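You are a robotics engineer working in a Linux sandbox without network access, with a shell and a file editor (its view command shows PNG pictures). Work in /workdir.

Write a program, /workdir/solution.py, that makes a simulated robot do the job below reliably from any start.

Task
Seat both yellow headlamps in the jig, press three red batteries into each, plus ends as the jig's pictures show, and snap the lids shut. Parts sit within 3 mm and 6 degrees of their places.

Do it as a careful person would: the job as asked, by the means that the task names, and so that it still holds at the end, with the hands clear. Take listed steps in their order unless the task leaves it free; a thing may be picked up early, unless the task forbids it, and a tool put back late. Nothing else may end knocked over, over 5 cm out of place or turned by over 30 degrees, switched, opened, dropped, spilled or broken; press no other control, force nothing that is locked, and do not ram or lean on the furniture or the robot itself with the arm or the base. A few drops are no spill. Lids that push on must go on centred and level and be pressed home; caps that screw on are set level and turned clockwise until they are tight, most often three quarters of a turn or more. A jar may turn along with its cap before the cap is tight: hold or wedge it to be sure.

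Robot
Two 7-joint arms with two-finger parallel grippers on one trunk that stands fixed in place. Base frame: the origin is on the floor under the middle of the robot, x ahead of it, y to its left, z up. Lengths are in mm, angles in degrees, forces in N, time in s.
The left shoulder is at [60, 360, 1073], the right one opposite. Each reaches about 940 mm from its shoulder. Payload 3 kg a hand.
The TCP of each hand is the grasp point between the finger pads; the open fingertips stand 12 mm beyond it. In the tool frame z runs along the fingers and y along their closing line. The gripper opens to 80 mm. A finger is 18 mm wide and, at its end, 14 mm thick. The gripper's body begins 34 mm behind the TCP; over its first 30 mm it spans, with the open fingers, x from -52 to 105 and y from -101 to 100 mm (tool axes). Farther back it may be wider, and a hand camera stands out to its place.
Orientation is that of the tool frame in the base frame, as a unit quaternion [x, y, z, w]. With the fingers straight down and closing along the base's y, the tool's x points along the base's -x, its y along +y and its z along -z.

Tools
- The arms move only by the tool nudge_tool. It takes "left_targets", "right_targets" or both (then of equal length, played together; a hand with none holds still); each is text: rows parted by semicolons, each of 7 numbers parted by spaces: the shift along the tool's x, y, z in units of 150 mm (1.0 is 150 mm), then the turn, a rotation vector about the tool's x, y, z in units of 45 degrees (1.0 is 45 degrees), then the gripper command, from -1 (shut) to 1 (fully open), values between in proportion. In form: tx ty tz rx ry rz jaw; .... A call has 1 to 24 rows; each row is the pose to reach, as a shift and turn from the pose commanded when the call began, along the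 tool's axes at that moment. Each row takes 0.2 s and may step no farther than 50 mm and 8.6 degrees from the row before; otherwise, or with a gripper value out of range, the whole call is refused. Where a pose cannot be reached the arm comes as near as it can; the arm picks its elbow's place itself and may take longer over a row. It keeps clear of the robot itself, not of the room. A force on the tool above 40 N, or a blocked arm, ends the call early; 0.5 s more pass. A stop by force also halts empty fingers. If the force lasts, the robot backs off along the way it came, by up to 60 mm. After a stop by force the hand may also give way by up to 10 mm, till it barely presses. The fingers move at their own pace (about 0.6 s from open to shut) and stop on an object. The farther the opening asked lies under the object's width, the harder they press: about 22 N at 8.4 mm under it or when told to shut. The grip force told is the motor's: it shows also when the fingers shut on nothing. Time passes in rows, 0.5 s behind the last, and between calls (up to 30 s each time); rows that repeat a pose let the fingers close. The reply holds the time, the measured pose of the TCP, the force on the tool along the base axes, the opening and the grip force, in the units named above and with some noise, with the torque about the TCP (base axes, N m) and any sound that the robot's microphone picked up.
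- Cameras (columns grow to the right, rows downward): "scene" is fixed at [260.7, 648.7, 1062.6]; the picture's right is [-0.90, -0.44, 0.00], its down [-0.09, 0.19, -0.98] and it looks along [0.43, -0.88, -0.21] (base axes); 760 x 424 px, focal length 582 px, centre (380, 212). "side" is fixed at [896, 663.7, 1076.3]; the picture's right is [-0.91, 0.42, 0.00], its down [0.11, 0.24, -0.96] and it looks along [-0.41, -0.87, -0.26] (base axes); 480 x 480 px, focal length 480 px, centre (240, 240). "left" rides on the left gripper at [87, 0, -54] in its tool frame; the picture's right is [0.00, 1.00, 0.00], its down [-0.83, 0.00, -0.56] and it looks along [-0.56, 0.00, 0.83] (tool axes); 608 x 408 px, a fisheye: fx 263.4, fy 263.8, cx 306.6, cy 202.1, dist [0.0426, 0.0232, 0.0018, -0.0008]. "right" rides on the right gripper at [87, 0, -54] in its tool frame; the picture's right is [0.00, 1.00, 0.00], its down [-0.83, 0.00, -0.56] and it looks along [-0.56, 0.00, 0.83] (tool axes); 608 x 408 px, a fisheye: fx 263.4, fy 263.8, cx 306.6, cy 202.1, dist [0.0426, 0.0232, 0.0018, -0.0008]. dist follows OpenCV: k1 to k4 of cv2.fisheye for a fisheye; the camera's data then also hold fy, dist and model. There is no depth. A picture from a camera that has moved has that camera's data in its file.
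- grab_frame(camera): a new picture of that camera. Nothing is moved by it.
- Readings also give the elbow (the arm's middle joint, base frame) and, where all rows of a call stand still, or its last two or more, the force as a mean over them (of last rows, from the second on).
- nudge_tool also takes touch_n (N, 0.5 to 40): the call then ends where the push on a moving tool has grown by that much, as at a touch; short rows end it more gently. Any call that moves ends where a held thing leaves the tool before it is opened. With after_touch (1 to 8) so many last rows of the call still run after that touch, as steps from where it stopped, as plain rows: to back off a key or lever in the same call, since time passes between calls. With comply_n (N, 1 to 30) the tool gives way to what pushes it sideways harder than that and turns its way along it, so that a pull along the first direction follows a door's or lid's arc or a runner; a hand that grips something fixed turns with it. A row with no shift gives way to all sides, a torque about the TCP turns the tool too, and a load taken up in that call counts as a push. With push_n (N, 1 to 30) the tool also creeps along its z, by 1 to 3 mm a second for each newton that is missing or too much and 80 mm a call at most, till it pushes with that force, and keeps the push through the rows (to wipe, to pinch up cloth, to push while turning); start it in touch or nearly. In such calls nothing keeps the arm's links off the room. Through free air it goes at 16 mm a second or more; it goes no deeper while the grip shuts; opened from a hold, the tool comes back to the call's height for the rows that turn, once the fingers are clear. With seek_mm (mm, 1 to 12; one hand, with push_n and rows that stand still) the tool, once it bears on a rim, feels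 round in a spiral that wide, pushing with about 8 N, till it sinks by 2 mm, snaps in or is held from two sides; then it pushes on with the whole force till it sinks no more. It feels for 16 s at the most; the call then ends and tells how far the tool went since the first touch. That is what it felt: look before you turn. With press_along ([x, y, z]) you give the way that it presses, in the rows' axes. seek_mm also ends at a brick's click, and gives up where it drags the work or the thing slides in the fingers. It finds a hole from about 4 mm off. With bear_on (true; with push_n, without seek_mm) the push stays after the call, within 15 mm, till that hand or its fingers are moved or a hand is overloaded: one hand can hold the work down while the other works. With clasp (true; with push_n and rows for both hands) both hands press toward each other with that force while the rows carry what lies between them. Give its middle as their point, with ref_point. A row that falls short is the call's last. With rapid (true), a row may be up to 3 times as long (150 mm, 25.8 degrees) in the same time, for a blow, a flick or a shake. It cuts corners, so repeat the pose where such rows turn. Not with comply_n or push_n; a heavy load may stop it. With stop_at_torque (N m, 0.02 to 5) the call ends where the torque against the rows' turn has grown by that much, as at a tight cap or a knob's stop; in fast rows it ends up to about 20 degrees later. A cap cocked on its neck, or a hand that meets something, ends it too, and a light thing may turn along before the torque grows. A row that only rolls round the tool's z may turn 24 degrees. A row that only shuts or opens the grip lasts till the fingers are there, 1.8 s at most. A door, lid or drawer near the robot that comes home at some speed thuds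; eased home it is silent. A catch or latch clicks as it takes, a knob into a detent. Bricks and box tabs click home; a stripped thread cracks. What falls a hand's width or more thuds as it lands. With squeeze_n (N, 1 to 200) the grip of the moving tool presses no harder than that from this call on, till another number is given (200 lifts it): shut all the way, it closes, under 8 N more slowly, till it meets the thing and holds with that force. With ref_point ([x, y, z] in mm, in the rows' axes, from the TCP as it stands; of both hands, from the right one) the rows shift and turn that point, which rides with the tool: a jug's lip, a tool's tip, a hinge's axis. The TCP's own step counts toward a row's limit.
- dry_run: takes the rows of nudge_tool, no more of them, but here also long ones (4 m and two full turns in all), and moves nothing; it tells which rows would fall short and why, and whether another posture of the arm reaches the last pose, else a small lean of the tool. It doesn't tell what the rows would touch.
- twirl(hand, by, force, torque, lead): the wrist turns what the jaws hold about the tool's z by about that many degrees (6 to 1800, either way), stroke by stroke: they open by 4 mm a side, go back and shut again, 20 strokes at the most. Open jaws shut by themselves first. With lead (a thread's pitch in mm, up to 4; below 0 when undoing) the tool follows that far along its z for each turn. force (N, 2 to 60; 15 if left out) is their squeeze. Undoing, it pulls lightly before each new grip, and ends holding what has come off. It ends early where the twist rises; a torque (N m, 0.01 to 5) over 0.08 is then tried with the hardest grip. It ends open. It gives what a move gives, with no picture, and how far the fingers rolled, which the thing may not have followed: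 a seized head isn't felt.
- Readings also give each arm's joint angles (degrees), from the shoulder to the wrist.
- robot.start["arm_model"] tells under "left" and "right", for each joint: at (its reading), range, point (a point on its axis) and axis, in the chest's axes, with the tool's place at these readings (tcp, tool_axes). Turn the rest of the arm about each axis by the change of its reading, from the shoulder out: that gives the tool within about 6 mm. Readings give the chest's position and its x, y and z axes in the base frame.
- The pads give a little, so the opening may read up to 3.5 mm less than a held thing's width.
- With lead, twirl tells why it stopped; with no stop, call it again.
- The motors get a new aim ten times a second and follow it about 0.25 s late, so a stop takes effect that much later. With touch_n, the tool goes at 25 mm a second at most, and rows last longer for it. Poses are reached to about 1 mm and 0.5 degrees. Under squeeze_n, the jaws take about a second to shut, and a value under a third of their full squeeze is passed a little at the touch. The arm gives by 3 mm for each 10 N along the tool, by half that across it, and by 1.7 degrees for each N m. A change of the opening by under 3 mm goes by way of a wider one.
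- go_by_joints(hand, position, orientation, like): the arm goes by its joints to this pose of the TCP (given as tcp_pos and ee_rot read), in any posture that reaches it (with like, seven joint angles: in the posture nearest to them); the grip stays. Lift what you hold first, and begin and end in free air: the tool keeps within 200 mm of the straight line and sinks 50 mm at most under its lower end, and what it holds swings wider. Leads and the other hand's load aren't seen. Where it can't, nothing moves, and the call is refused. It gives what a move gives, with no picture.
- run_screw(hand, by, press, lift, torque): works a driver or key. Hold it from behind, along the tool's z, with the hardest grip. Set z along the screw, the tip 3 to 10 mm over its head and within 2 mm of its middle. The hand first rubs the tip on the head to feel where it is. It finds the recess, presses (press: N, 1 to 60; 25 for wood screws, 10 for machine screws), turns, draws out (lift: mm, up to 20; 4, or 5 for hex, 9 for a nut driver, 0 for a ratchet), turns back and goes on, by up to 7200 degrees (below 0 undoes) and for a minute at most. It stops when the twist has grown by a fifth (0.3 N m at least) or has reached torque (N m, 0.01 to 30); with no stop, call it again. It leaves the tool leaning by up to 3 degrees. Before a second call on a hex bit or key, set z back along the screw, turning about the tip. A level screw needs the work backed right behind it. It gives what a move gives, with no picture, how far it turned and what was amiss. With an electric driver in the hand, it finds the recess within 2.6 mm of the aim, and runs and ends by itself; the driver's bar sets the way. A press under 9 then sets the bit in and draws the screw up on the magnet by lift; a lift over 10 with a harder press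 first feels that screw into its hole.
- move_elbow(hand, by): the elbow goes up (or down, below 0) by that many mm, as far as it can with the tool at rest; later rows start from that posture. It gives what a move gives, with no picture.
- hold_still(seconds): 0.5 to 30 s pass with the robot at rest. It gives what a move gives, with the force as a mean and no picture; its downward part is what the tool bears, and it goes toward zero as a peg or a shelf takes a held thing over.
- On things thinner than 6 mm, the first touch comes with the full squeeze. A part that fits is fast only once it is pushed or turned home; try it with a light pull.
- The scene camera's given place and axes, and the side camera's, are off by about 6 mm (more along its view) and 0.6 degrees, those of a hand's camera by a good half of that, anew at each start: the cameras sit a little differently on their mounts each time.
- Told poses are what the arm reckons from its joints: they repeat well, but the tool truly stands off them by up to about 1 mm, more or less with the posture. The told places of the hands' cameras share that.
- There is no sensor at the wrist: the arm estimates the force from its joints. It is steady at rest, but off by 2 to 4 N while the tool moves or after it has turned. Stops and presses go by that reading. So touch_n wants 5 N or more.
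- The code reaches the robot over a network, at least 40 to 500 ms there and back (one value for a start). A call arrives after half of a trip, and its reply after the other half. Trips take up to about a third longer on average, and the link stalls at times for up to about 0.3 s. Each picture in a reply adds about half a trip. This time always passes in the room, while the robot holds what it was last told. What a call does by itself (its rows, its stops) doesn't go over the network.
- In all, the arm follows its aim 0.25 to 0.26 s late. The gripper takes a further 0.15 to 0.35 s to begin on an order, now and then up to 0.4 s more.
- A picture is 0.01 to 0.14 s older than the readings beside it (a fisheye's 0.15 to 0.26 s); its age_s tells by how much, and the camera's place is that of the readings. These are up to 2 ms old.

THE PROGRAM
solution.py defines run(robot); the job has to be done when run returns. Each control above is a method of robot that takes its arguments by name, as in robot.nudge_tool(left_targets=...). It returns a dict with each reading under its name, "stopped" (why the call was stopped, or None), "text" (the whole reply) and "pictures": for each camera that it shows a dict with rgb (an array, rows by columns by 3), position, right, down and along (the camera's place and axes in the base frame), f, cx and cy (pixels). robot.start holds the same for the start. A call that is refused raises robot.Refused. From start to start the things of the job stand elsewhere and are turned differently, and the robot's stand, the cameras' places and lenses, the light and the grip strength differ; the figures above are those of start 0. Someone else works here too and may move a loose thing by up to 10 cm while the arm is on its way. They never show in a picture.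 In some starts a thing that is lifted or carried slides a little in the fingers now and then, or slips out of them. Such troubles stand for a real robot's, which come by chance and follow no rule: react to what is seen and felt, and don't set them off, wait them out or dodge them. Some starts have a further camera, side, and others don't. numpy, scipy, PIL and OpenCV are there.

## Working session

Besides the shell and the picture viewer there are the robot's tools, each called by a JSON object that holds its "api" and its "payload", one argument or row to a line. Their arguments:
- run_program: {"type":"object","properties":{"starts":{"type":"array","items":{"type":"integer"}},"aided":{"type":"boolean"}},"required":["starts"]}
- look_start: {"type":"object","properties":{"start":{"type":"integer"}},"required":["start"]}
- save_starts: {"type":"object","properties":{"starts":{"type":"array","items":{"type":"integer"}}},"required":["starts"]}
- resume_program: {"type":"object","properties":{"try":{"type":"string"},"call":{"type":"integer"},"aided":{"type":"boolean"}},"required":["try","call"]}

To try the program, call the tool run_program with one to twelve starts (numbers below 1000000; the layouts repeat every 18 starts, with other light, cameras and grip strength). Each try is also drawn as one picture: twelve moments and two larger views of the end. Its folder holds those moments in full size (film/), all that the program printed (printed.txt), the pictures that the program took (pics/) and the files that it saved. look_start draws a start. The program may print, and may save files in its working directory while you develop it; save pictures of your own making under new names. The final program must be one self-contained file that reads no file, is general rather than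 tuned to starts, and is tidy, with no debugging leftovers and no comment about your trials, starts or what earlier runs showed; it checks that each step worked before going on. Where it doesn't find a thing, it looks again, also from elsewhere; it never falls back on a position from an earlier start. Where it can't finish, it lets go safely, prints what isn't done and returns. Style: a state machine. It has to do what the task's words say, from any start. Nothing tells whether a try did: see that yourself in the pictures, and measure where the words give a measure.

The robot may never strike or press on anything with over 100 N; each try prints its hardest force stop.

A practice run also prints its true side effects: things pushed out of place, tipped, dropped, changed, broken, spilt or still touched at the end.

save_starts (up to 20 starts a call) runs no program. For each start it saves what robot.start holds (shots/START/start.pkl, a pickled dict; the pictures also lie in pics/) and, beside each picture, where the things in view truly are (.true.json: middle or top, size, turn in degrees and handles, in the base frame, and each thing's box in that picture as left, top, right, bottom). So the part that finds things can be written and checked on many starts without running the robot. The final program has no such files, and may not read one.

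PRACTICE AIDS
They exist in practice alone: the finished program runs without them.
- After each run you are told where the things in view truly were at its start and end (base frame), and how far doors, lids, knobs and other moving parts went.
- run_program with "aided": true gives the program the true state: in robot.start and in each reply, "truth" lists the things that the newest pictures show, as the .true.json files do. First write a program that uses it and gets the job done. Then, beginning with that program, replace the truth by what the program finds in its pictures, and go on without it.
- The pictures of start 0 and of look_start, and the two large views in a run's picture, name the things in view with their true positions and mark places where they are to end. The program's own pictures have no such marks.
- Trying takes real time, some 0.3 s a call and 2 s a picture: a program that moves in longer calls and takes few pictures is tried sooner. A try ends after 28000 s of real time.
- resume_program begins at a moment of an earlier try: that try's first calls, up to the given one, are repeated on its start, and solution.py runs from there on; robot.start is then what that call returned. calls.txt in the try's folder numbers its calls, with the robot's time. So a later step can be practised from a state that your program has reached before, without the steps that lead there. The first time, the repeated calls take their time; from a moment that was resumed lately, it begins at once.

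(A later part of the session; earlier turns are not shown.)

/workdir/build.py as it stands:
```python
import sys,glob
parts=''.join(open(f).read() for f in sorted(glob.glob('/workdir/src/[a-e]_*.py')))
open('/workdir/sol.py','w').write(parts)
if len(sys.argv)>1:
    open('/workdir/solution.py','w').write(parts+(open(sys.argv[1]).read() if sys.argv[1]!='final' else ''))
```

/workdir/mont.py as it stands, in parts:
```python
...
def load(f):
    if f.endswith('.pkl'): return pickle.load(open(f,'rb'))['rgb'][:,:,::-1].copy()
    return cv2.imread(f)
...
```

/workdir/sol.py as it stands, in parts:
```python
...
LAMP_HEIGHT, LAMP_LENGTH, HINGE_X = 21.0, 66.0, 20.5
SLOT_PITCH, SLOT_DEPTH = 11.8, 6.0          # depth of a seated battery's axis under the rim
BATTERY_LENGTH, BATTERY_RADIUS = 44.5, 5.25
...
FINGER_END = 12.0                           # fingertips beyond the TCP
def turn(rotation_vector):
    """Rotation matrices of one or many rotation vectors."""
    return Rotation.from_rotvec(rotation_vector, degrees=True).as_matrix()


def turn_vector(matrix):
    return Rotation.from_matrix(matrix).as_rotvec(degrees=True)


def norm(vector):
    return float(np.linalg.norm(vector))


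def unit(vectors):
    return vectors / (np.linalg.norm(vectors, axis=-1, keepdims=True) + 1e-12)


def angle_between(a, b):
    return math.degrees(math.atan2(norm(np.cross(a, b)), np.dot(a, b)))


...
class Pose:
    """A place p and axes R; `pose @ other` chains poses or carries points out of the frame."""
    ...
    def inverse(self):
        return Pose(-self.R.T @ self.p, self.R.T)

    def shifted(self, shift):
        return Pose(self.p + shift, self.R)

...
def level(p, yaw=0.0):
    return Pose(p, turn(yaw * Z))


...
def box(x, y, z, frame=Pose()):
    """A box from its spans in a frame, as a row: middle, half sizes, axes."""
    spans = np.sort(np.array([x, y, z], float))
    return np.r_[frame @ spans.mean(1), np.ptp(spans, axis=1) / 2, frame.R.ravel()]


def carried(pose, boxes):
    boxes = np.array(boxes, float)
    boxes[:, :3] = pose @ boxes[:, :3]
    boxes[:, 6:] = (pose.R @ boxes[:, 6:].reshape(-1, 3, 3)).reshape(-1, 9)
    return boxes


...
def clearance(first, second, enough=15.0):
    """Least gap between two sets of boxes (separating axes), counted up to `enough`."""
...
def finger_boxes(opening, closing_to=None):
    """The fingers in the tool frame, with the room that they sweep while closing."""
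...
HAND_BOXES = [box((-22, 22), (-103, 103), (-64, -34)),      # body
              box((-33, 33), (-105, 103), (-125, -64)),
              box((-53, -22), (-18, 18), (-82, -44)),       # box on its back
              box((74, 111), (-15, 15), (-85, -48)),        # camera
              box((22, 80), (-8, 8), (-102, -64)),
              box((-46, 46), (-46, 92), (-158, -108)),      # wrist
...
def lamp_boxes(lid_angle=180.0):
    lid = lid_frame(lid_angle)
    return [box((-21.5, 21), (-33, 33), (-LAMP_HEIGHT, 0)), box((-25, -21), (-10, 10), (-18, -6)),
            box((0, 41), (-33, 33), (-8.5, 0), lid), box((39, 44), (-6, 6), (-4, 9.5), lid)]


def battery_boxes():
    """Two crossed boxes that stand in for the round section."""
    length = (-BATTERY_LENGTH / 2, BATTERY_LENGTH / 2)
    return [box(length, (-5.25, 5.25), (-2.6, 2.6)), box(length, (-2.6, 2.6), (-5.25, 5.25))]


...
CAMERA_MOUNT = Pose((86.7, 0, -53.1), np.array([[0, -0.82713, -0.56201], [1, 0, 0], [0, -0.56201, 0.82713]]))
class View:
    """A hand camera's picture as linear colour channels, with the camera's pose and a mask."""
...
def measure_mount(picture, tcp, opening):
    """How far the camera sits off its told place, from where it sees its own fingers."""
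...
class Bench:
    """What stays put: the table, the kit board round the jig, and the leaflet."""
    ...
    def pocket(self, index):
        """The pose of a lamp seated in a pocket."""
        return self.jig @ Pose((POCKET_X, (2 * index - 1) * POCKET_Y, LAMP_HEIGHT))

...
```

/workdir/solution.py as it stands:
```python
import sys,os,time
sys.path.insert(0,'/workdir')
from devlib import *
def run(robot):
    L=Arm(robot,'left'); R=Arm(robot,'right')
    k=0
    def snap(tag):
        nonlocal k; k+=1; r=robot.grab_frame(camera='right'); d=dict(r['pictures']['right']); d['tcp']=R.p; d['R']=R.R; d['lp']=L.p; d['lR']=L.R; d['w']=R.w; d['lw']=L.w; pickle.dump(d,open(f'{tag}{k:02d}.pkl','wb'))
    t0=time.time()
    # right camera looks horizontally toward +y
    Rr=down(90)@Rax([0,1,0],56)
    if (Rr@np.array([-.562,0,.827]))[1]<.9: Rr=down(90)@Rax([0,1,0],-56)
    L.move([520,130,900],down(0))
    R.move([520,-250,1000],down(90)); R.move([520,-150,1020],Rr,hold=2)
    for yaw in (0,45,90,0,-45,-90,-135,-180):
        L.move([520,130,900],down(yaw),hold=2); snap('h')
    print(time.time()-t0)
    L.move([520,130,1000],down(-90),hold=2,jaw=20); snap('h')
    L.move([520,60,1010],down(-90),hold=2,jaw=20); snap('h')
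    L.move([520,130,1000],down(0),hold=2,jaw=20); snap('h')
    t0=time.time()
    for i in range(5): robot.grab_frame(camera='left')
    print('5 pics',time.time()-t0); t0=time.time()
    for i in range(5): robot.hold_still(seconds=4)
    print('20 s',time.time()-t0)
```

View /workdir/tmp/m.png

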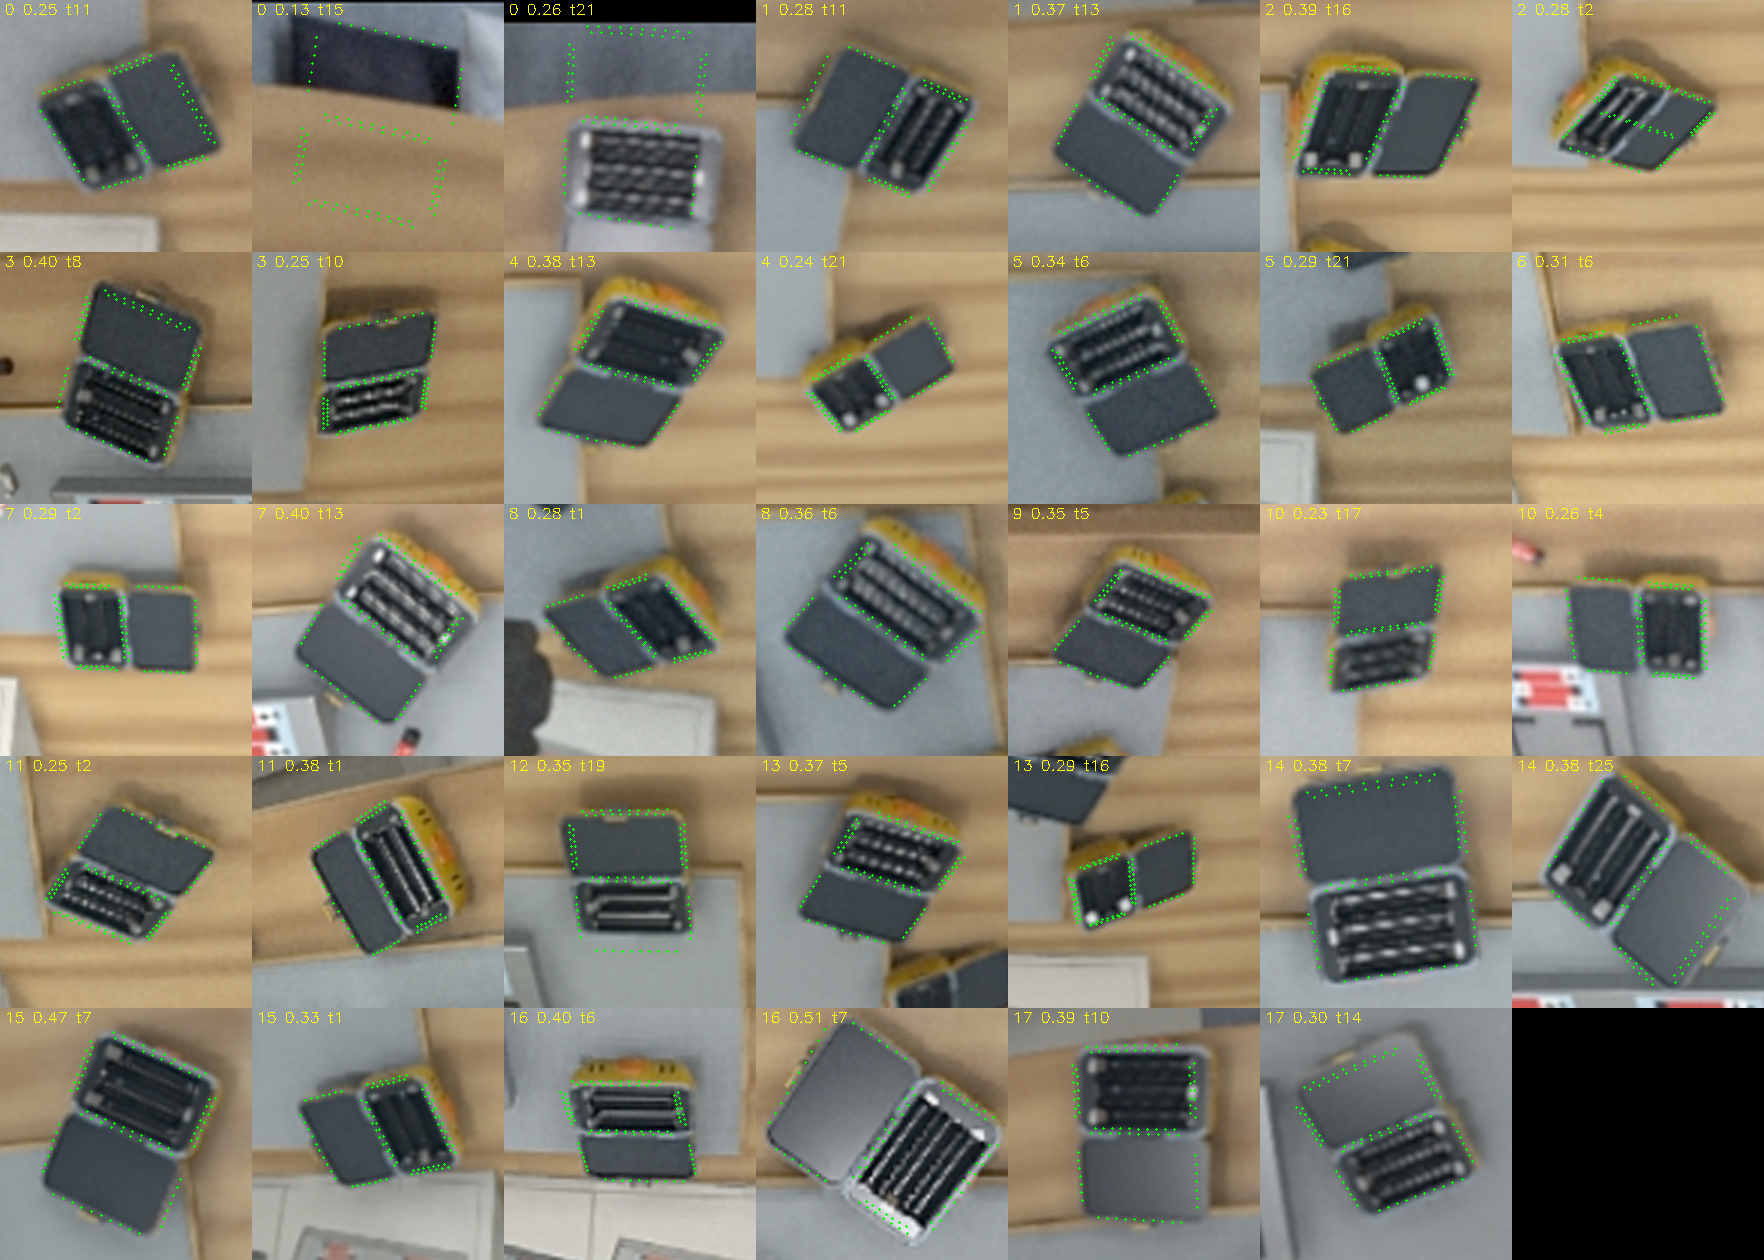

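```bash
cd /workdir && cat > src/c_planning.py <<'E'


# ---------------------------------------------------------------------------- planning

DOWN = np.diag([-1.0, 1.0, -1.0])           # fingers down, camera on the robot's side
WRIST_BACK, WRIST_OFFSET, ARM_STRETCH = 207.0, 88.0, 712.0
HOVER = 32.0                                # height from which the last move is a slow one


def attitude(yaw, lean=(0, 0, 0)):
    """Tool axes: turned about the vertical, then leant by a rotation vector."""
    return turn(lean) @ turn(yaw * Z) @ DOWN


def hand_boxes(opening, closing_to=None):
    return np.array(finger_boxes(opening, closing_to) + HAND_BOXES)


class Reach:
    """What one arm can reach, and the paths that its wrist allows."""

    def __init__(self, shoulder, roll_range):
        self.shoulder, self.roll_range = np.array(shoulder, float), roll_range

    def split(self, tool):
        """Lean, yaw and wrist roll of a pose; the yaw is unwrapped as the last joint sees it."""
        lean = unit(np.cross(-Z, tool.R[:, 2])) * angle_between(-Z, tool.R[:, 2])
        yaw = Pose(R=turn(-lean) @ tool.R @ DOWN).yaw()
        wrist = tool @ (0, 0, -WRIST_BACK) - self.shoulder
        bearing, middle = math.degrees(math.atan2(wrist[1], wrist[0])), np.mean(self.roll_range)
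        roll = (yaw - bearing - middle + 180) % 360 - 180 + middle
        return lean, bearing + roll, roll

    def spare(self, tool):
        """How much farther the arm could stretch."""
        wrist = tool @ (0, 0, -WRIST_BACK) - self.shoulder
        along = wrist @ tool.R[:, 2]
        return ARM_STRETCH - math.hypot(norm(wrist - along * tool.R[:, 2]) - WRIST_OFFSET, along)

    def allows(self, tool):
        low, high = self.roll_range
        return self.spare(tool) > 0 and low + 12 < self.split(tool)[2] < high - 12

    def line(self, start, goal, step=45.0, turn_step=7.8):
        """Evenly spaced poses after `start` up to `goal`."""
        (lean_a, yaw_a, _), (lean_b, yaw_b, _) = self.split(start), self.split(goal)
        swing = abs(yaw_b - yaw_a) + norm(lean_b - lean_a)
        count = max(1, math.ceil(max(norm(goal.p - start.p) / step, swing / turn_step)))
        return [Pose(start.p + k * (goal.p - start.p), attitude(yaw_a + k * (yaw_b - yaw_a), lean_a + k * (lean_b - lean_a)))
                for k in np.arange(1, count + 1) / count]

    def route(self, start, goal, body, obstacles):
        """Corner poses of a free way: straight, else over the top and nearer to the robot."""
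        needed = min(10.0, *(clearance(carried(end, body), obstacles) - 1 for end in (start, goal)))
        detours = itertools.product((0, 25, 60, 120), (0, 50, 110, 180))
        for rise, back in sorted(detours, key=sum):
            corners = [goal]
            if rise or back:
                height = max(start.p[2], goal.p[2]) + rise
                corners = [Pose(np.r_[end.p[0] - back, end.p[1], height], end.R) for end in (start, goal)] + [goal]
            poses = [pose for a, b in zip([start] + corners, corners) for pose in self.line(a, b, 12.0, 6.0)]
            if all(self.spare(pose) > -3 and clearance(carried(pose, body), obstacles) >= needed for pose in poses):
                return corners
        return None

    def effort(self, start, goal):
        """Roughly the seconds that a move takes."""
        return max(norm(goal.p - start.p) / 225, abs(self.split(goal)[1] - self.split(start)[1]) / 39)


def viewpoint(target, distance, R, bearing=25.0):
    """The tool pose whose camera sees a target this far off, `bearing` from the fingers' direction."""
    sight = np.array([-math.sin(math.radians(bearing)), 0, math.cos(math.radians(bearing))])
    return Pose(target - R @ (CAMERA_MOUNT.p + distance * sight), R)


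@dataclass
class Thing:
    """A loose lamp or battery."""
    kind: str
    pose: Pose
    failures: int = 0

    def boxes(self, pose=None):
        return carried(pose or self.pose, lamp_boxes() if self.kind == "lamp" else battery_boxes())

    def rest_height(self):
        return LAMP_HEIGHT if self.kind == "lamp" else BATTERY_RADIUS


@dataclass
class Grip:
    """A way of holding a thing; `tool` is given in the thing's frame."""
    style: str
    tool: Pose
    opening: float
    width: float
    cost: float


def dip(tool):
    """How far the fingertips' lowest corner lies under the origin of the tool's parent frame."""
    return -min((tool @ (x, 0, FINGER_END))[2] for x in (-9, 9))


def sunk(tool, depth):
    return tool.shifted((dip(tool) - depth) * Z)


def lamp_grips():
    """Across the two ends, clear of the button, leaning toward or away from the lid."""
    return [Grip("lamp", sunk(Pose(R=attitude(yaw, lean * Y)), depth), opening, LAMP_LENGTH,
                 abs(lean) / 8 + (12.5 - depth) + (80 - opening) / 3)
            for yaw in (0, 180) for lean in (0, 10, -10, 18, -18, 25, -25, 32, -32)
            for depth in (12.5, 10) for opening in (80, 75)]


def battery_grips():
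    """By the ends, which centres the battery for its slot, or by the sides where the ends are hemmed in."""
    grips = []
    for yaw, lean, across, opening in itertools.product((90, -90), (0, 10, -10, 18, -18, 25, -25, 32, -32),
                                                        (0, 3, -3, 5.5, -5.5), (57, 52)):
        R = attitude(yaw, lean * X)
        for depth in (8.5, 9.5):
            tool = Pose(-R @ (across, 0, depth), R)
            if dip(tool) < 4.6:
                cost = abs(lean) / 8 + abs(across) / 4 + depth - 8.5 + (57 - opening) / 4
                grips.append(Grip("ends", tool, opening, BATTERY_LENGTH, cost))
                break
    for yaw, lean, along, opening in itertools.product((0, 180), (0, 15, -15, 25, -25, 35, -35),
                                                       (0, 5, -5, 10, -10, 15, -15), (26, 20, 16)):
        R = attitude(yaw, lean * Y)
        tool = sunk(Pose(along * X - (R @ (0, 0, FINGER_END)) * X, R), 3.7 + abs(lean) / 40)
        cost = abs(lean) / 8 + abs(along) / 4 + (26 - opening) / 4
        grips.append(Grip("sides", tool, opening, 2 * BATTERY_RADIUS, cost))
    return grips


GRIPS = {"lamp": lamp_grips(), "battery": battery_grips()}


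def slot_pose(lamp, slot, plus):
    """The pose of a battery seated in a slot with its plus end toward this sign of the lamp's y."""
    return lamp @ level(((slot - 1) * SLOT_PITCH, 0, -SLOT_DEPTH), 90 * plus)


def release_poses(grip, target, in_slot):
    """Tool poses, with their costs, at which a thing held in this way may be let go over a target."""
    if grip.style != "ends":
        return [] if in_slot else [(target @ grip.tool, 0.0)]
    poses, present = [], math.degrees(math.atan2(grip.tool.R[1, 2], -grip.tool.R[2, 2]))
    for lean in (0, 8, -8, 14, -14, 20, -20, 25, -25, 30, -30):
        tool = Pose(R=turn((lean - present) * X)) @ grip.tool
        if in_slot:
            poses.append((target @ sunk(tool, -SLOT_DEPTH - 0.7).shifted(-0.5 * X), abs(lean) / 8 + dip(tool) / 2))
        elif dip(tool) < 4.7:
            poses.append((target @ tool, abs(lean) / 8))
    return sorted(poses, key=lambda option: option[1])


@dataclass
class Transfer:
    """One pick and place."""
    hand: str
    thing: Thing
    grip: Grip
    target: Pose
    place: tuple = None                     # (pocket,) or (pocket, slot); None for a spot on the bench
    cost: float = 0.0


class Planner:
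    """Chooses arms, grips and spots among the obstacles as last seen."""

    def __init__(self, reaches, bench, obstacles):
        self.reaches, self.bench, self.obstacles = reaches, bench, obstacles

    def room(self, hand, tool, up, body):
        """The clearance of a straight approach along `up`; below 0 where it is blocked or out of reach."""
        if not all(self.reaches[hand].allows(tool.shifted(rise * up)) for rise in (0, HOVER)):
            return -1.0
        return clearance(np.vstack([carried(tool.shifted(rise * up), body) for rise in (0, 10, HOVER)]), self.obstacles)

    def picks(self, thing, hands):
        """The feasible (cost, hand, grip) for a thing, the cheapest first."""
        options = []
        for hand, grip in itertools.product(hands, GRIPS[thing.kind]):
            tool = thing.pose @ grip.tool
            room = self.room(hand, tool, thing.pose.R[:, 2], hand_boxes(grip.opening, grip.width))
            if room > 0.2:
                stretch = max(0.0, 1 - self.reaches[hand].spare(tool) / 15)
                options.append((grip.cost + 2 * stretch + 3 * max(0.0, 1 - room), hand, grip))
        return sorted(options, key=lambda option: option[0])

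    def release(self, hand, grip, target, in_slot):
        """The best feasible (tool, cost) for letting go over a target, or None."""
        body = hand_boxes(grip.width + 8, grip.width)
        return next(((tool, cost) for tool, cost in release_poses(grip, target, in_slot)
                     if self.room(hand, tool, Z, body) > 0.1), None)

    def direct(self, thing, picks, target, place):
        """The cheapest transfer straight to a target, or None."""
        best = None
        for cost, hand, grip in picks:
            if best and cost > best.cost:
                break
            release = self.release(hand, grip, target, place is not None and thing.kind == "battery")
            if release and (best is None or cost + release[1] < best.cost):
                best = Transfer(hand, thing, grip, target, place, cost + release[1])
        return best

    def spots(self, thing, keep_free):
        """Level, roomy places on the bench, near the thing and the jig first."""
        bench, found = self.bench, []
        half = (22, 34) if thing.kind == "lamp" else (42, 22)
        for x, y in itertools.product(range(-145, 91, 15), range(-330, 331, 20)):
            point = bench.table @ (x, y, 0)
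            found.append((norm(point - thing.pose.p) + 1.5 * norm(point - bench.jig.p), x, point))
        for _, x, point in sorted(found, key=lambda spot: spot[0]):
            floor = bench.floor(point)
            for yaw in (0,) if x < -100 or thing.kind == "lamp" else (90, 0):
                pose = level(np.r_[point[:2], floor + thing.rest_height()], bench.table.yaw() + yaw)
                corners = [pose @ (i * half[0], j * half[1], 0) for i in (-1, 1) for j in (-1, 1)]
                room = [box((-half[0], half[0]), (-half[1], half[1]), (3 - thing.rest_height(), 20), pose)]
                if (floor < bench.jig.p[2] and all(bench.floor(corner) == floor for corner in corners)
                        and clearance(np.vstack([room, thing.boxes(pose.shifted(3 * Z))]), np.vstack([self.obstacles, keep_free])) > 1):
                    yield pose
                    if thing.kind == "battery":
                        yield pose @ level((0, 0, 0), 180)

    def staged(self, thing, picks, target, place, keep_free):
        """A transfer to a spot from which some arm can take the thing on to its target, or None."""
        for spot in itertools.islice(self.spots(thing, keep_free), 120):
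            transfer = self.direct(thing, picks, spot, None)
            there = Thing(thing.kind, spot)
            if transfer and self.direct(there, self.picks(there, self.reaches), target, place):
                return transfer
        return None
E
python build.py
cat > t4.py <<'E'
from sol import *
import pickle,time,sys
np.set_printoptions(precision=0,suppress=True,linewidth=190)
L=pickle.load(open('tmp/layouts.pkl','rb')); C=pickle.load(open('tmp/leaflets.pkl','rb'))
reaches={'left':Reach((60,360,1073),(-209,119)),'right':Reach((60,-360,1073),(-119,209))}
print({k:len(v) for k,v in GRIPS.items()})
def world(s):
    tj=np.array([t for t in L[s] if t['name']=='lamp jig'][0]['centre'])*[1,1,0]+[0,0,767]
    bench=Bench(Pose(tj)); bench.leaflet=Pose(np.r_[C[s][2][0][:2],740],C[s][2][1]); things=[]
    for t in L[s]:
        if t['name']=='winter headlamp':
            lid=min((u for u in L[s] if u['name']=='winter headlamp lid'),key=lambda u:norm(np.array(u['pivot'])-t['centre']))
            y=unit(np.array(lid['axis'])); d=np.array(lid['pivot'])-t['centre']; d-=y*(d@y); h=np.array(lid['handles'][0])-lid['pivot']; h-=y*(h@y)
            x=turn(-2.7*y)@unit(h); R=np.stack([x,y,np.cross(x,y)],1)
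            if t['tilt']<2: R=turn((t['yaw']-90)*Z)
            things.append(Thing('lamp',Pose(np.array(t['centre'])+R[:,2]*10.5+[0,0,.4],R)))
        if t['name']=='lithium battery':
            p=level(np.array(t['centre'])+[0,0,.25],t['yaw']); h=t['foot_top_z'][1]-t['foot_top_z'][0]
            if h>18:
                a=math.degrees(math.asin((h-13)/44.5)); sg=1 if bench.floor(p@(22,0,0))>bench.floor(p@(-22,0,0)) else -1
                p=p@Pose(R=turn(-sg*a*Y))
            things.append(Thing('battery',p))
    return bench,things
def desc(tr,pl):
    if tr is None: return 'NONE'
    tool=tr.thing.pose@tr.grip.tool; rel=pl.release(tr.hand,tr.grip,tr.target,tr.place is not None and tr.thing.kind=='battery')[0]
    return '%s-%s o%d l%.0f>%.0f c%.1f'%(tr.hand[0],tr.grip.style,tr.grip.opening,angle_between(-Z,tool.R[:,2]),angle_between(-Z,rel.R[:,2]),tr.cost)
if __name__=='__main__':
  for s in map(int,sys.argv[1:]) if sys.argv[1:] else range(18):
    bench,things=world(s); t0=time.time(); print(s,bench.jig.p[:2])
    keep=np.vstack([carried(bench.pocket(k),lamp_boxes()) for k in(0,1)])
    for th in things:
        ob=[bench.boxes()]+[o.boxes() for o in things if o is not th and (th.kind=='lamp' or o.kind!='lamp')]
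        if th.kind=='battery' and clearance(th.boxes(th.pose.shifted(15*Z)),keep)>8: ob.append(keep)
        pl=Planner(reaches,bench,np.vstack(ob)); picks=pl.picks(th,reaches); o=[]
        for k in(0,1):
            tg,place=(bench.pocket(k),(k,)) if th.kind=='lamp' else (slot_pose(bench.pocket(k),2,1),(k,2))
            tr=pl.direct(th,picks,tg,place)
            if tr: o.append(desc(tr,pl))
            else: tr=pl.staged(th,picks,tg,place,keep); o.append('STAGE '+desc(tr,pl)+(str(tr.target.p[:2]-bench.jig.p[:2]) if tr else ''))
        if any('STAGE' in x for x in o) or any(float(x.split(' c')[1])>6 for x in o): print('   ',th.kind,th.pose.p-bench.jig.p*[1,1,0],'%.0f'%th.pose.yaw(),len(picks),o)
    print('    %.1fs'%(time.time()-t0))
E
python t4.py
```

```text
{'lamp': 72, 'battery': 378}
0 [718. -80.]
    battery [   5. -312.  745.] -98 225 ['STAGE r-sides o26 l0>0 c0.0[   5. -310.]', 'STAGE r-sides o26 l0>0 c0.0[   5. -310.]']
    battery [  96. -112.  756.] 16 6 ['STAGE r-sides o26 l0>0 c1.2[ 20. 130.]', 'STAGE r-sides o26 l0>0 c1.2[ 20. 130.]']
    lamp [ 65. 200. 772.] 111 18 ['STAGE l-lamp o80 l0>0 c2.6[ 50. 170.]', 'l-lamp o80 l0>0 c2.6']
    battery [-137.  -12.  745.] 155 444 ['STAGE l-sides o26 l0>0 c0.0[-145.  -10.]', 'STAGE l-sides o26 l0>0 c0.0[-145.  -10.]']
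    battery [ 153. -231.  745.] 83 0 ['STAGE NONE', 'STAGE NONE']
    8.1s
1 [718. 120.]
    battery [ 100. -309.  745.] 149 111 ['r-ends o57 l0>8 c3.5', 'r-ends o57 l0>30 c9.0']
    battery [ 99.  -3. 756.] 147 57 ['STAGE l-sides o26 l15>15 c1.9[ 35. 130.]', 'STAGE l-sides o26 l15>15 c1.9[ 35. 130.]']
    battery [  77. -260.  756.] 138 75 ['STAGE r-sides o26 l0>0 c0.0[  35. -310.]', 'STAGE r-sides o26 l0>0 c0.0[  35. -310.]']
    4.1s
2 [768. -30.]
    battery [ -12. -230.  756.] -105 4 ['STAGE r-sides o20 l35>35 c11.3[-145.  -70.]', 'STAGE r-sides o20 l35>35 c11.3[-145.  -70.]']
    battery [ 146. -245.  745.] -92 0 ['STAGE NONE', 'STAGE NONE']
    battery [ 89.  29. 756.] -93 0 ['STAGE NONE', 'STAGE NONE']
    battery [  31. -293.  745.] 143 33 ['STAGE r-sides o16 l0>0 c3.8[  35. -310.]', 'STAGE r-sides o16 l0>0 c3.8[  35. -310.]']
    4.9s
3 [718.  20.]
    3.5s
4 [718.  20.]
    battery [ -13. -179.  756.] 142 18 ['STAGE r-sides o26 l0>0 c3.8[-145.  -70.]', 'STAGE r-sides o26 l0>0 c3.8[-145.  -70.]']
    4.1s
5 [718.  20.]
    battery [ -16. -282.  745.] 5 0 ['STAGE NONE', 'STAGE NONE']
    battery [ -74. -292.  745.] 1 0 ['STAGE NONE', 'STAGE NONE']
    battery [100. -39. 756.] -166 105 ['STAGE l-sides o26 l25>25 c5.1[ 35. 130.]', 'STAGE l-sides o26 l25>25 c5.1[ 35. 130.]']
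    4.2s
6 [717.  20.]
    battery [-131.  141.  745.] -147 344 ['STAGE l-sides o26 l0>0 c0.0[-55. 130.]', 'STAGE l-sides o26 l0>0 c0.0[-55. 130.]']
    battery [ 104. -282.  745.] 9 2 ['r-ends o57 l32>0 c9.9', 'r-ends o57 l32>8 c11.9']
    3.3s
7 [718. -80.]
    lamp [ 86. 176. 772.] 87 40 ['STAGE l-lamp o80 l0>0 c1.4[ 65. 150.]', 'l-lamp o80 l0>0 c1.4']
    battery [  52. -309.  745.] -110 186 ['STAGE r-sides o26 l0>0 c0.0[  50. -310.]', 'STAGE r-sides o26 l0>0 c0.0[  50. -310.]']
    6.7s
8 [718. -30.]
    battery [-114.  -34.  751.] 163 284 ['STAGE l-sides o26 l13>0 c1.2[-145.   90.]', 'STAGE l-sides o26 l13>0 c1.2[-145.   90.]']
    battery [-130.  -85.  745.] 20 396 ['STAGE l-sides o26 l0>0 c0.0[-145.  -90.]', 'STAGE l-sides o26 l0>0 c0.0[-145.  -90.]']
    7.9s
9 [818.  70.]
    battery [-153.    7.  745.] 48 525 ['l-ends o57 l0>25 c6.6', 'l-ends o57 l0>8 c3.4']
    battery [ -32. -228.  756.] -32 36 ['STAGE r-sides o26 l0>0 c2.5[-145.  -50.]', 'STAGE r-sides o26 l0>0 c2.5[-145.  -50.]']
    battery [-150. -246.  745.] -67 390 ['r-ends o57 l0>30 c7.5', 'l-ends o57 l18>8 c8.7']
    battery [ -55. -152.  756.] 16 86 ['r-ends o57 l0>30 c7.5', 'l-ends o57 l25>14 c9.1']
    battery [ -86. -120.  756.] 6 344 ['r-ends o57 l0>30 c7.5', 'l-ends o57 l0>8 c4.6']
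    battery [-151. -110.  745.] 58 509 ['l-ends o57 l0>25 c6.6', 'l-ends o57 l0>8 c3.4']
    4.5s
10 [717.  70.]
    battery [ -13. -174.  756.] 69 56 ['STAGE r-sides o26 l0>0 c1.2[-145.  -30.]', 'STAGE r-sides o26 l0>0 c1.2[-145.  -30.]']
    battery [-119.  -72.  745.] -142 164 ['STAGE l-sides o26 l0>0 c2.5[-145.  -50.]', 'STAGE l-sides o26 l0>0 c2.5[-145.  -50.]']
    5.6s
11 [767. -30.]
    lamp [-142.  -29.  761.] -76 0 ['STAGE NONE', 'STAGE NONE']
    battery [ 112. -112.  756.] -105 0 ['STAGE NONE', 'STAGE NONE']
    battery [-127.   78.  745.] 142 293 ['STAGE l-sides o26 l0>0 c0.0[-145.   70.]', 'STAGE l-sides o26 l0>0 c0.0[-145.   70.]']
    battery [ 15. 162. 756.] -96 262 ['l-ends o57 l0>25 c6.6', 'l-ends o57 l0>8 c3.4']
    lamp [ 68. 268. 761.] 150 0 ['STAGE NONE', 'STAGE NONE']
    battery [ -19. -236.  756.] -151 36 ['STAGE r-sides o26 l0>0 c0.0[-145.  -90.]', 'STAGE r-sides o26 l0>0 c0.0[-145.  -90.]']
    battery [-125. -216.  745.] -164 188 ['STAGE r-sides o26 l0>0 c0.0[-145. -130.]', 'STAGE r-sides o26 l0>0 c0.0[-145. -130.]']
    battery [  26. -125.  756.] 178 12 ['STAGE r-sides o16 l0>0 c3.8[-145.  -50.]', 'STAGE r-sides o16 l0>0 c3.8[-145.  -50.]']
    7.8s
12 [718.  20.]
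    battery [-108. -211.  752.] 166 188 ['STAGE l-sides o26 l21>0 c2.5[-145.  -30.]', 'STAGE l-sides o26 l21>0 c2.5[-145.  -30.]']
    battery [ -87. -158.  756.] 30 315 ['STAGE l-sides o26 l0>0 c0.0[-145.  -30.]', 'STAGE l-sides o26 l0>0 c0.0[-145.  -30.]']
    battery [  50. -128.  756.] 21 57 ['STAGE r-sides o26 l0>0 c2.5[-145.  -30.]', 'STAGE r-sides o26 l0>0 c2.5[-145.  -30.]']
    battery [-115.  -89.  745.] -56 10 ['STAGE l-sides o16 l0>0 c8.1[-145.  -70.]', 'STAGE l-sides o16 l0>0 c8.1[-145.  -70.]']
    battery [  81. -296.  745.] 167 32 ['r-ends o57 l32>0 c7.6', 'r-ends o57 l32>8 c8.9']
    11.5s
13 [718.  70.]
    battery [  37. -304.  745.] -86 231 ['STAGE r-sides o26 l0>0 c0.0[  35. -310.]', 'STAGE r-sides o26 l0>0 c0.0[  35. -310.]']
    battery [ 115. -292.  745.] -101 96 ['r-ends o57 l10>0 c4.4', 'r-ends o57 l10>14 c7.8']
    battery [-134.  -45.  745.] -154 448 ['STAGE l-sides o26 l0>0 c0.0[-145.  -30.]', 'STAGE l-sides o26 l0>0 c0.0[-145.  -30.]']
    battery [ -85. -232.  756.] 165 342 ['STAGE l-sides o26 l0>0 c0.0[-145. -110.]', 'STAGE l-sides o26 l0>0 c0.0[-145. -110.]']
    7.4s
14 [768.  70.]
    battery [ 133. -251.  745.] 136 0 ['STAGE NONE', 'STAGE NONE']
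    battery [-121.  -71.  745.] 47 131 ['STAGE l-sides o26 l0>0 c2.5[-145.  -50.]', 'STAGE l-sides o26 l0>0 c2.5[-145.  -50.]']
    battery [  22. -254.  756.] 17 12 ['STAGE r-sides o26 l0>0 c3.8[-145. -130.]', 'STAGE r-sides o26 l0>0 c3.8[-145. -130.]']
    battery [ 75. -88. 756.] 105 4 ['r-ends o57 l25>14 c10.1', 'STAGE r-ends o57 l25>0 c6.7[-145.  -10.]']
    5.6s
15 [718. -80.]
    battery [ -34. -242.  756.] -171 105 ['STAGE r-sides o26 l0>0 c1.2[-145.  -90.]', 'STAGE r-sides o26 l0>0 c1.2[-145.  -90.]']
    lamp [ 78. 218. 772.] -77 0 ['STAGE NONE', 'STAGE NONE']
    6.9s
16 [718.  20.]
    battery [  35. -280.  752.] -67 107 ['STAGE r-sides o26 l17>0 c3.8[  35. -310.]', 'STAGE r-sides o26 l17>0 c3.8[  35. -310.]']
    battery [-115. -165.  745.] 110 0 ['STAGE NONE', 'STAGE NONE']
    battery [-119. -227.  751.] -16 368 ['STAGE l-sides o26 l16>0 c0.0[-145. -230.]', 'STAGE l-sides o26 l16>0 c0.0[-145. -230.]']
    6.8s
17 [718.  20.]
    battery [  14. -294.  745.] 108 155 ['STAGE r-sides o26 l0>0 c0.0[  20. -310.]', 'STAGE r-sides o26 l0>0 c0.0[  20. -310.]']
    battery [ 122. -267.  745.] 60 0 ['STAGE NONE', 'STAGE NONE']
    4.3s
```

```bash
cd /workdir && cat > src/d_arm.py <<'E'


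# ---------------------------------------------------------------------------- arms

class Setback(Exception):
    """A step did not come out as intended."""


class Arm:
    """One arm with its gripper and hand camera.  Every move starts from the measured pose."""

    def __init__(self, robot, name):
        self.robot, self.name = robot, name
        model = robot.start["arm_model"][name]
        chest = Pose(robot.start["chest position"], np.array(robot.start["chest axes"], float).T)
        self.reach = Reach(chest @ model["point"][0], model["range"][6])
        self.read(robot.start)
        self.jaw = self.width
        self.mount_error = np.zeros(3)
        self.load = []                      # boxes of the held thing, in the tool frame

    def read(self, reply):
        self.reply = reply
        self.tool = Pose(reply[f"{self.name}_tcp_pos"], Rotation.from_quat(reply[f"{self.name}_ee_rot"]).as_matrix())
        self.width = reply[f"{self.name}_gripper_width"]
        self.force = np.array(reply[f"{self.name}_ft_force"], float)

    def play(self, poses, jaw=None, **options):
        """Run through poses, one row each; tells why the robot stopped, or None."""
        self.jaw = self.jaw if jaw is None else jaw
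        while poses:
            here, rows = self.tool.inverse(), []
            for pose in poses[:21]:
                step = here @ pose
                row = np.r_[step.p / 150, turn_vector(step.R) / 45, np.clip(self.jaw / 40 - 1, -1, 1)]
                rows.append(" ".join(f"{value:.5f}" for value in row))
            goal, poses = poses[len(rows) - 1], poses[len(rows):]
            self.read(self.robot.nudge_tool(**{f"{self.name}_targets": "; ".join(rows)}, **options))
            if self.reply["stopped"]:
                return self.reply["stopped"]
            if "out of reach" in self.reply["text"] and (norm(goal.p - self.tool.p) > 3 or norm(turn_vector(goal.R.T @ self.tool.R)) > 2):
                raise Setback(f"the {self.name} arm fell short of its goal")
        return None

    def move(self, corners, jaw=None, step=45.0, turn_step=7.8, settle=1):
        """Go through free air by way of some corner poses."""
        poses = []
        for start, goal in zip([self.tool] + corners, corners):
            poses += self.reach.line(start, goal, step, turn_step)
        stopped = self.play(poses + poses[-1:] * settle, jaw)
        if stopped:
            raise Setback(f"the {self.name} arm was stopped on its way: {stopped}")

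    def feel(self, goal, force=7.0, step=4.0):
        """Go slowly to a pose; tells whether a touch ended the move."""
        return bool(self.play(self.reach.line(self.tool, goal, step), touch_n=force))

    def set_jaw(self, opening, **options):
        self.play([self.tool] * 3, opening, **options)

    def rise(self, height, direction=Z, step=12.0):
        self.move([self.tool.shifted(height * direction)], step=step, settle=0)

    def body(self, opening=None):
        """Boxes of the hand and its load, for the jaws as they are and as they will be."""
        widths = (self.width, self.width if opening is None else opening)
        return np.vstack([hand_boxes(max(widths), min(widths)), *self.load])

    def picture(self):
        return self.robot.grab_frame(camera=self.name)["pictures"][self.name]

    def view(self, picture=None):
        return View(picture or self.picture(), self.tool.p, self.mount_error, finger_boxes(self.width))
E
cat > exp.py <<'E'
# helpers for aided experiments
import sys,pickle,time
sys.path.insert(0,'/workdir')
from sol import *
np.set_printoptions(precision=1,suppress=True,linewidth=170)
def setup(robot):
    arms={}
    for n in('left','right'):
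        a=arms[n]=Arm(robot,n)
        if 'pictures' in robot.start and n in robot.start['pictures'] and a.width>79:
            a.mount_error,_=measure_mount(robot.start['pictures'][n],a.tool.p,a.width)
    return arms['left'],arms['right']
def snap(a,tag=None,cam=None):
    r=a.robot.grab_frame(camera=cam or a.name); T=r.get('truth') or []
    if tag:
        d=dict(r['pictures'][cam or a.name]); d.update(tcp=a.tool.p,R=a.tool.R,w=a.width,truth=T,mount=a.mount_error,hand=a.name); pickle.dump(d,open(tag+'.pkl','wb'))
    return T
def near(T,name,p):
    c=[t for t in T if t['name']==name]
    return min(c,key=lambda t:norm(np.array(t['centre'])-p)) if c else None
def tell(tag,t):
    print('   ',tag,t and (t['centre'],t.get('yaw'),t.get('tilt'),t.get('foot_top_z')))
def st(a,tag=''):
    extra=[l for l in a.reply['text'].split('\n') if l.startswith('heard') or 'reach' in l]
    print('%s t=%.0f'%(tag,a.reply['t']),a.tool.p,'f',a.force,'w',a.width,a.reply['stopped'] and a.reply['stopped'][:50],extra or '')
def bpose(t): return level(t['centre'],t['yaw'])
def lpose(t): return level(np.array(t['centre'])+[0,0,10.5],t['yaw']-90)
def go(a,goal,jaw=None,h=850):
    z=max(h,a.tool.p[2],goal.p[2])
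    a.move([Pose(np.r_[a.tool.p[:2],z],a.tool.R),Pose(np.r_[goal.p[:2],z],goal.R),goal],jaw=jaw)
E
cat > solution.py <<'E'
import sys; sys.path.insert(0,'/workdir')
from exp import *
def run(robot):
    L,R=setup(robot)
    # A: fingertip shape on the bare table
    spot=np.array([650,-480,740.])
    for lean in ((0,0,0),(0,-15,0),(0,-30,0),(0,15,0),(0,30,0),(8,0,0),(20,0,0)):
        Rm=attitude(0,lean); tool=Pose(spot,Rm)
        if lean==(0,-30,0): Rm=attitude(180,lean); tool=Pose(spot,Rm)
        low=min((tool@(x,y,12))[2] for x in(-9,9) for y in(-14,14)); tool=tool.shifted((740-low)*Z)
        go(R,tool.shifted(4*Z),jaw=0,h=790)
        f0=R.force.copy(); R.feel(tool.shifted(-5*Z),5,.5)
        R.read(robot.hold_still(seconds=.5))
        print(lean,'touch-pred %.2f'%(R.tool.p[2]-tool.p[2]),R.force-f0,R.width)
        R.rise(10)
    # D: tow along the axis, then sideways
    T=snap(R,'t0'); b=near(T,'lithium battery',[723,-392,745]); tell('before',b)
    for lean,mode,dist in ((0,'ax',25),(0,'side',16),(20,'ax',-25),(20,'side',-12),(20,'cross',25)):
        B=bpose(b); s=1 if B.R[1,0]>0 else -1; ax=B.R[:,0]*s; side=np.cross(ax,Z)
        yaw=math.degrees(math.atan2(side[1],side[0]))
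        if mode=='cross': Rm=turn(lean*side)@attitude(yaw+90)
        else: Rm=turn(-lean*ax)@attitude(yaw)
        edge_x=0 if lean==0 else 7*np.sign(Rm[2,0]*-1)
        tool=Pose(B.p+5.25*Z-Rm@(edge_x,0,12),Rm)
        go(R,tool.shifted(6*Z),h=790); R.feel(tool.shifted(-4*Z),5,1); st(R,mode)
        d=(side if mode=='side' else ax)*dist
        R.play(R.reach.line(R.tool,R.tool.shifted(d),3)); st(R,'towed'); R.rise(30)
        T=snap(R); b2=near(T,'lithium battery',B.p); mv=np.array(b2['centre'])-B.p; print('    moved along %.1f side %.1f yaw %.1f'%(mv@ax,mv@side,b2['yaw']-b['yaw'])); b=b2
    R.move([Pose((500,-400,950),attitude(0))])
    # tow the lamp by its cavity
    go(L,Pose((783,120,900),attitude(0)),jaw=0); T=snap(L); l=near(T,'winter headlamp',[783,120,761]); tell('lamp',l)
    for yaw,lean,d in ((0,0,(-30,0,0)),(0,20,(0,-20,0))):
        P=lpose(l); Rm=attitude(yaw,(0,-lean,0)); tool=sunk(Pose(-(Rm@(0,0,12))*[1,1,0],Rm),0).shifted(P.p)
        go(L,tool.shifted(6*Z),h=820); L.feel(tool.shifted(-12*Z),5,1); st(L,'lamp touch'); print('    depth %.1f'%(tool.p[2]-L.tool.p[2]))
        L.play(L.reach.line(L.tool,L.tool.shifted(d),3)); st(L,'towed'); L.rise(40)
        T=snap(L); l=near(T,'winter headlamp',P.p); tell('lamp',l)
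E
python build.py
```

```text
(no output)
```

{"api": "run_program", "payload": {
  "starts": [0],
  "aided": true
}}

```text
start 0: the program ran to its end; ended at 139 s after 69 calls; force stops 0; side effects: none; picture: runs/009_start0/film.png
truly, at the start (base frame, mm): winter headlamp middle [568.0, 119.0, 750.0], turned 82.0 degrees; lithium battery middle [723.0, -392.0, 745.0], turned -98.0 degrees; lithium battery middle [568.0, -316.0, 745.0], turned 91.0 degrees; lithium battery middle [814.0, -192.0, 756.0], turned 16.0 degrees; winter headlamp middle [783.0, 120.0, 761.0], turned -159.0 degrees; lithium battery middle [581.0, -92.0, 745.0], turned 155.0 degrees; lithium battery middle [871.0, -311.0, 745.0], turned 83.0 degrees; lithium battery middle [650.0, -260.0, 756.0], turned -170.0 degrees; winter headlamp lid middle [608.0, 113.0, 757.0], turned to 180.0 degrees (shut 0.0, open 180.0); winter headlamp lid middle [768.0, 158.0, 768.0], turned to 180.0 degrees (shut 0.0, open 180.0); battery contact spring middle [576.0, 95.0, 757.0], slid to -0.0 (shut 0.0, open 3.0); headlamp button middle [546.0, 122.0, 749.0], slid to -0.0 (shut 0.0, open 2.0); lamp jig middle [718.0, -80.0, 762.0], turned -90.0 degrees; lamp kit board middle [725.0, -100.0, 751.0], turned -90.0 degrees
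truly, at the end (base frame, mm): winter headlamp middle [568.0, 119.0, 750.0], turned 82.0 degrees; lithium battery middle [725.0, -388.0, 745.0], turned -98.0 degrees; lithium battery middle [568.0, -316.0, 745.0], turned 91.0 degrees; lithium battery middle [814.0, -192.0, 756.0], turned 16.0 degrees; winter headlamp middle [762.0, 106.0, 761.0], turned -160.0 degrees; lithium battery middle [581.0, -92.0, 745.0], turned 155.0 degrees; lithium battery middle [871.0, -311.0, 745.0], turned 83.0 degrees; lithium battery middle [650.0, -260.0, 756.0], turned -170.0 degrees; battery contact spring middle [741.0, 99.0, 768.0], slid to -0.0 (shut 0.0, open 3.0); battery contact spring middle [788.0, 103.0, 768.0], slid to -0.0 (shut 0.0, open 3.0); battery contact spring middle [780.0, 126.0, 768.0], slid to -0.0 (shut 0.0, open 3.0); headlamp button middle [770.0, 86.0, 760.0], slid to -0.0 (shut 0.0, open 2.0); winter headlamp lid middle [748.0, 145.0, 768.0], turned to 180.0 degrees (shut 0.0, open 180.0); winter headlamp lid middle [608.0, 113.0, 757.0], turned to 180.0 degrees (shut 0.0, open 180.0); battery contact spring middle [576.0, 95.0, 757.0], slid to -0.0 (shut 0.0, open 3.0); lamp jig middle [718.0, -80.0, 762.0], turned -90.0 degrees
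truly, parts that move: winter headlamp lid turns from 0 (shut) to 180 (open) degrees: 180 at the start, 180 to 180 on the way, 180 at the end; winter headlamp lid turns from 0 (shut) to 180 (open) degrees: 180 at the start, 180 to 180 on the way, 180 at the end; battery contact spring slides from 0 (shut) to 3 (open) mm: -0 at the start, -0 to -0 on the way, -0 at the end; headlamp button slides from 0 (shut) to 2 (open) mm: -0 at the start, -0 to -0 on the way, -0 at the end; winter headlamp lid turns from 0 (shut) to 180 (open) degrees: 180 at the start, 180 to 180 on the way, 180 at the end; winter headlamp lid turns from 0 (shut) to 180 (open) degrees: 180 at the start, 180 to 180 on the way, 180 at the end; winter headlamp lid turns from 0 (shut) to 180 (open) degrees: 180 at the start, 180 to 180 on the way, 180 at the end; winter headlamp lid turns from 0 (shut) to 180 (open) degrees: 180 at the start, 180 to 180 on the way, 180 at the end
(0, 0, 0) touch-pred 0.50 [-2.  -1.6  0.1] 0.0
(0, -15, 0) touch-pred 0.48 [-1.6  1.  -1.9] 0.0
(0, -30, 0) touch-pred 0.31 [0.6 1.9 1.9] 0.0
(0, 15, 0) touch-pred 0.18 [ 2.  -2.7  1.4] 0.0
(0, 30, 0) touch-pred 0.21 [-2.7  0.5  1.8] 0.0
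(8, 0, 0) touch-pred 0.07 [ 2.5 -0.9 -0.4] 0.0
(20, 0, 0) touch-pred 0.14 [-2.5  1.   1.7] 0.0
    before ([723.0, -392.0, 745.0], -98.0, 0, [740.0, 750.0])
ax t=71 [ 723.6 -392.6  762.2] f [-0.3  0.4 -1.4] w 0.0 stopped in row 11 (right hand): the force on the t 
towed t=74 [ 726.6 -367.7  762.1] f [ 0.5  0.3 -1.1] w 0.0 None 
    moved along 4.8 side -1.7 yaw 0.0
side t=80 [ 722.4 -386.6  762.4] f [-0.6  0.   0.8] w 0.0 stopped in row 9 (right hand): the force on the to 
towed t=82 [ 737.7 -389.2  762. ] f [-0.3  1.2 -0.7] w 0.0 None 
    moved along 0.4 side 3.0 yaw 0.0
ax t=88 [ 727.5 -387.   764.5] f [0.2 0.4 0. ] w 0.0 stopped in row 10 (right hand): the force on the t 
towed t=91 [ 724.4 -411.4  764.6] f [ 0.8 -0.7 -0.6] w 0.0 None 
    moved along -2.0 side 0.3 yaw 1.0
side t=97 [ 727.7 -388.8  764.6] f [0.4 0.1 0. ] w 0.0 stopped in row 11 (right hand): the force on the t 
towed t=99 [ 715.8 -386.9  764.3] f [ 0.9  0.5 -0.5] w 0.0 None 
    moved along 0.0 side 0.0 yaw -1.0
cross t=108 [ 726.1 -386.8  764.7] f [-1.3  1.  -0.7] w 0.0 stopped in row 10 (right hand): the force on the t 
towed t=110 [ 729.1 -361.5  764.5] f [-2.4 -0.5  0.2] w 0.0 None 
    moved along 1.0 side -0.1 yaw 0.0
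    lamp ([783.0, 120.0, 761.0], -159.0, 0, [751.0, 772.0])
lamp touch t=125 [783.6 119.9 780.8] f [ 0.4 -0.6  1.1] w 0.0 stopped in row 14 (left hand): the force on the to 
    depth 2.7
towed t=128 [753.2 119.6 780.9] f [ 0.6 -1.   0.2] w 0.0 None 
    lamp ([764.0, 121.0, 761.0], -162.0, 0, [751.0, 772.0])
lamp touch t=135 [760.2 120.7 783. ] f [-0.1  0.9  1.1] w 0.0 stopped in row 15 (left hand): the force on the to 
    depth 2.9
towed t=137 [759.7 100.9 783. ] f [1.5 0.9 3.6] w 0.0 None 
    lamp ([762.0, 106.0, 761.0], -160.0, 0, [751.0, 772.0])
```

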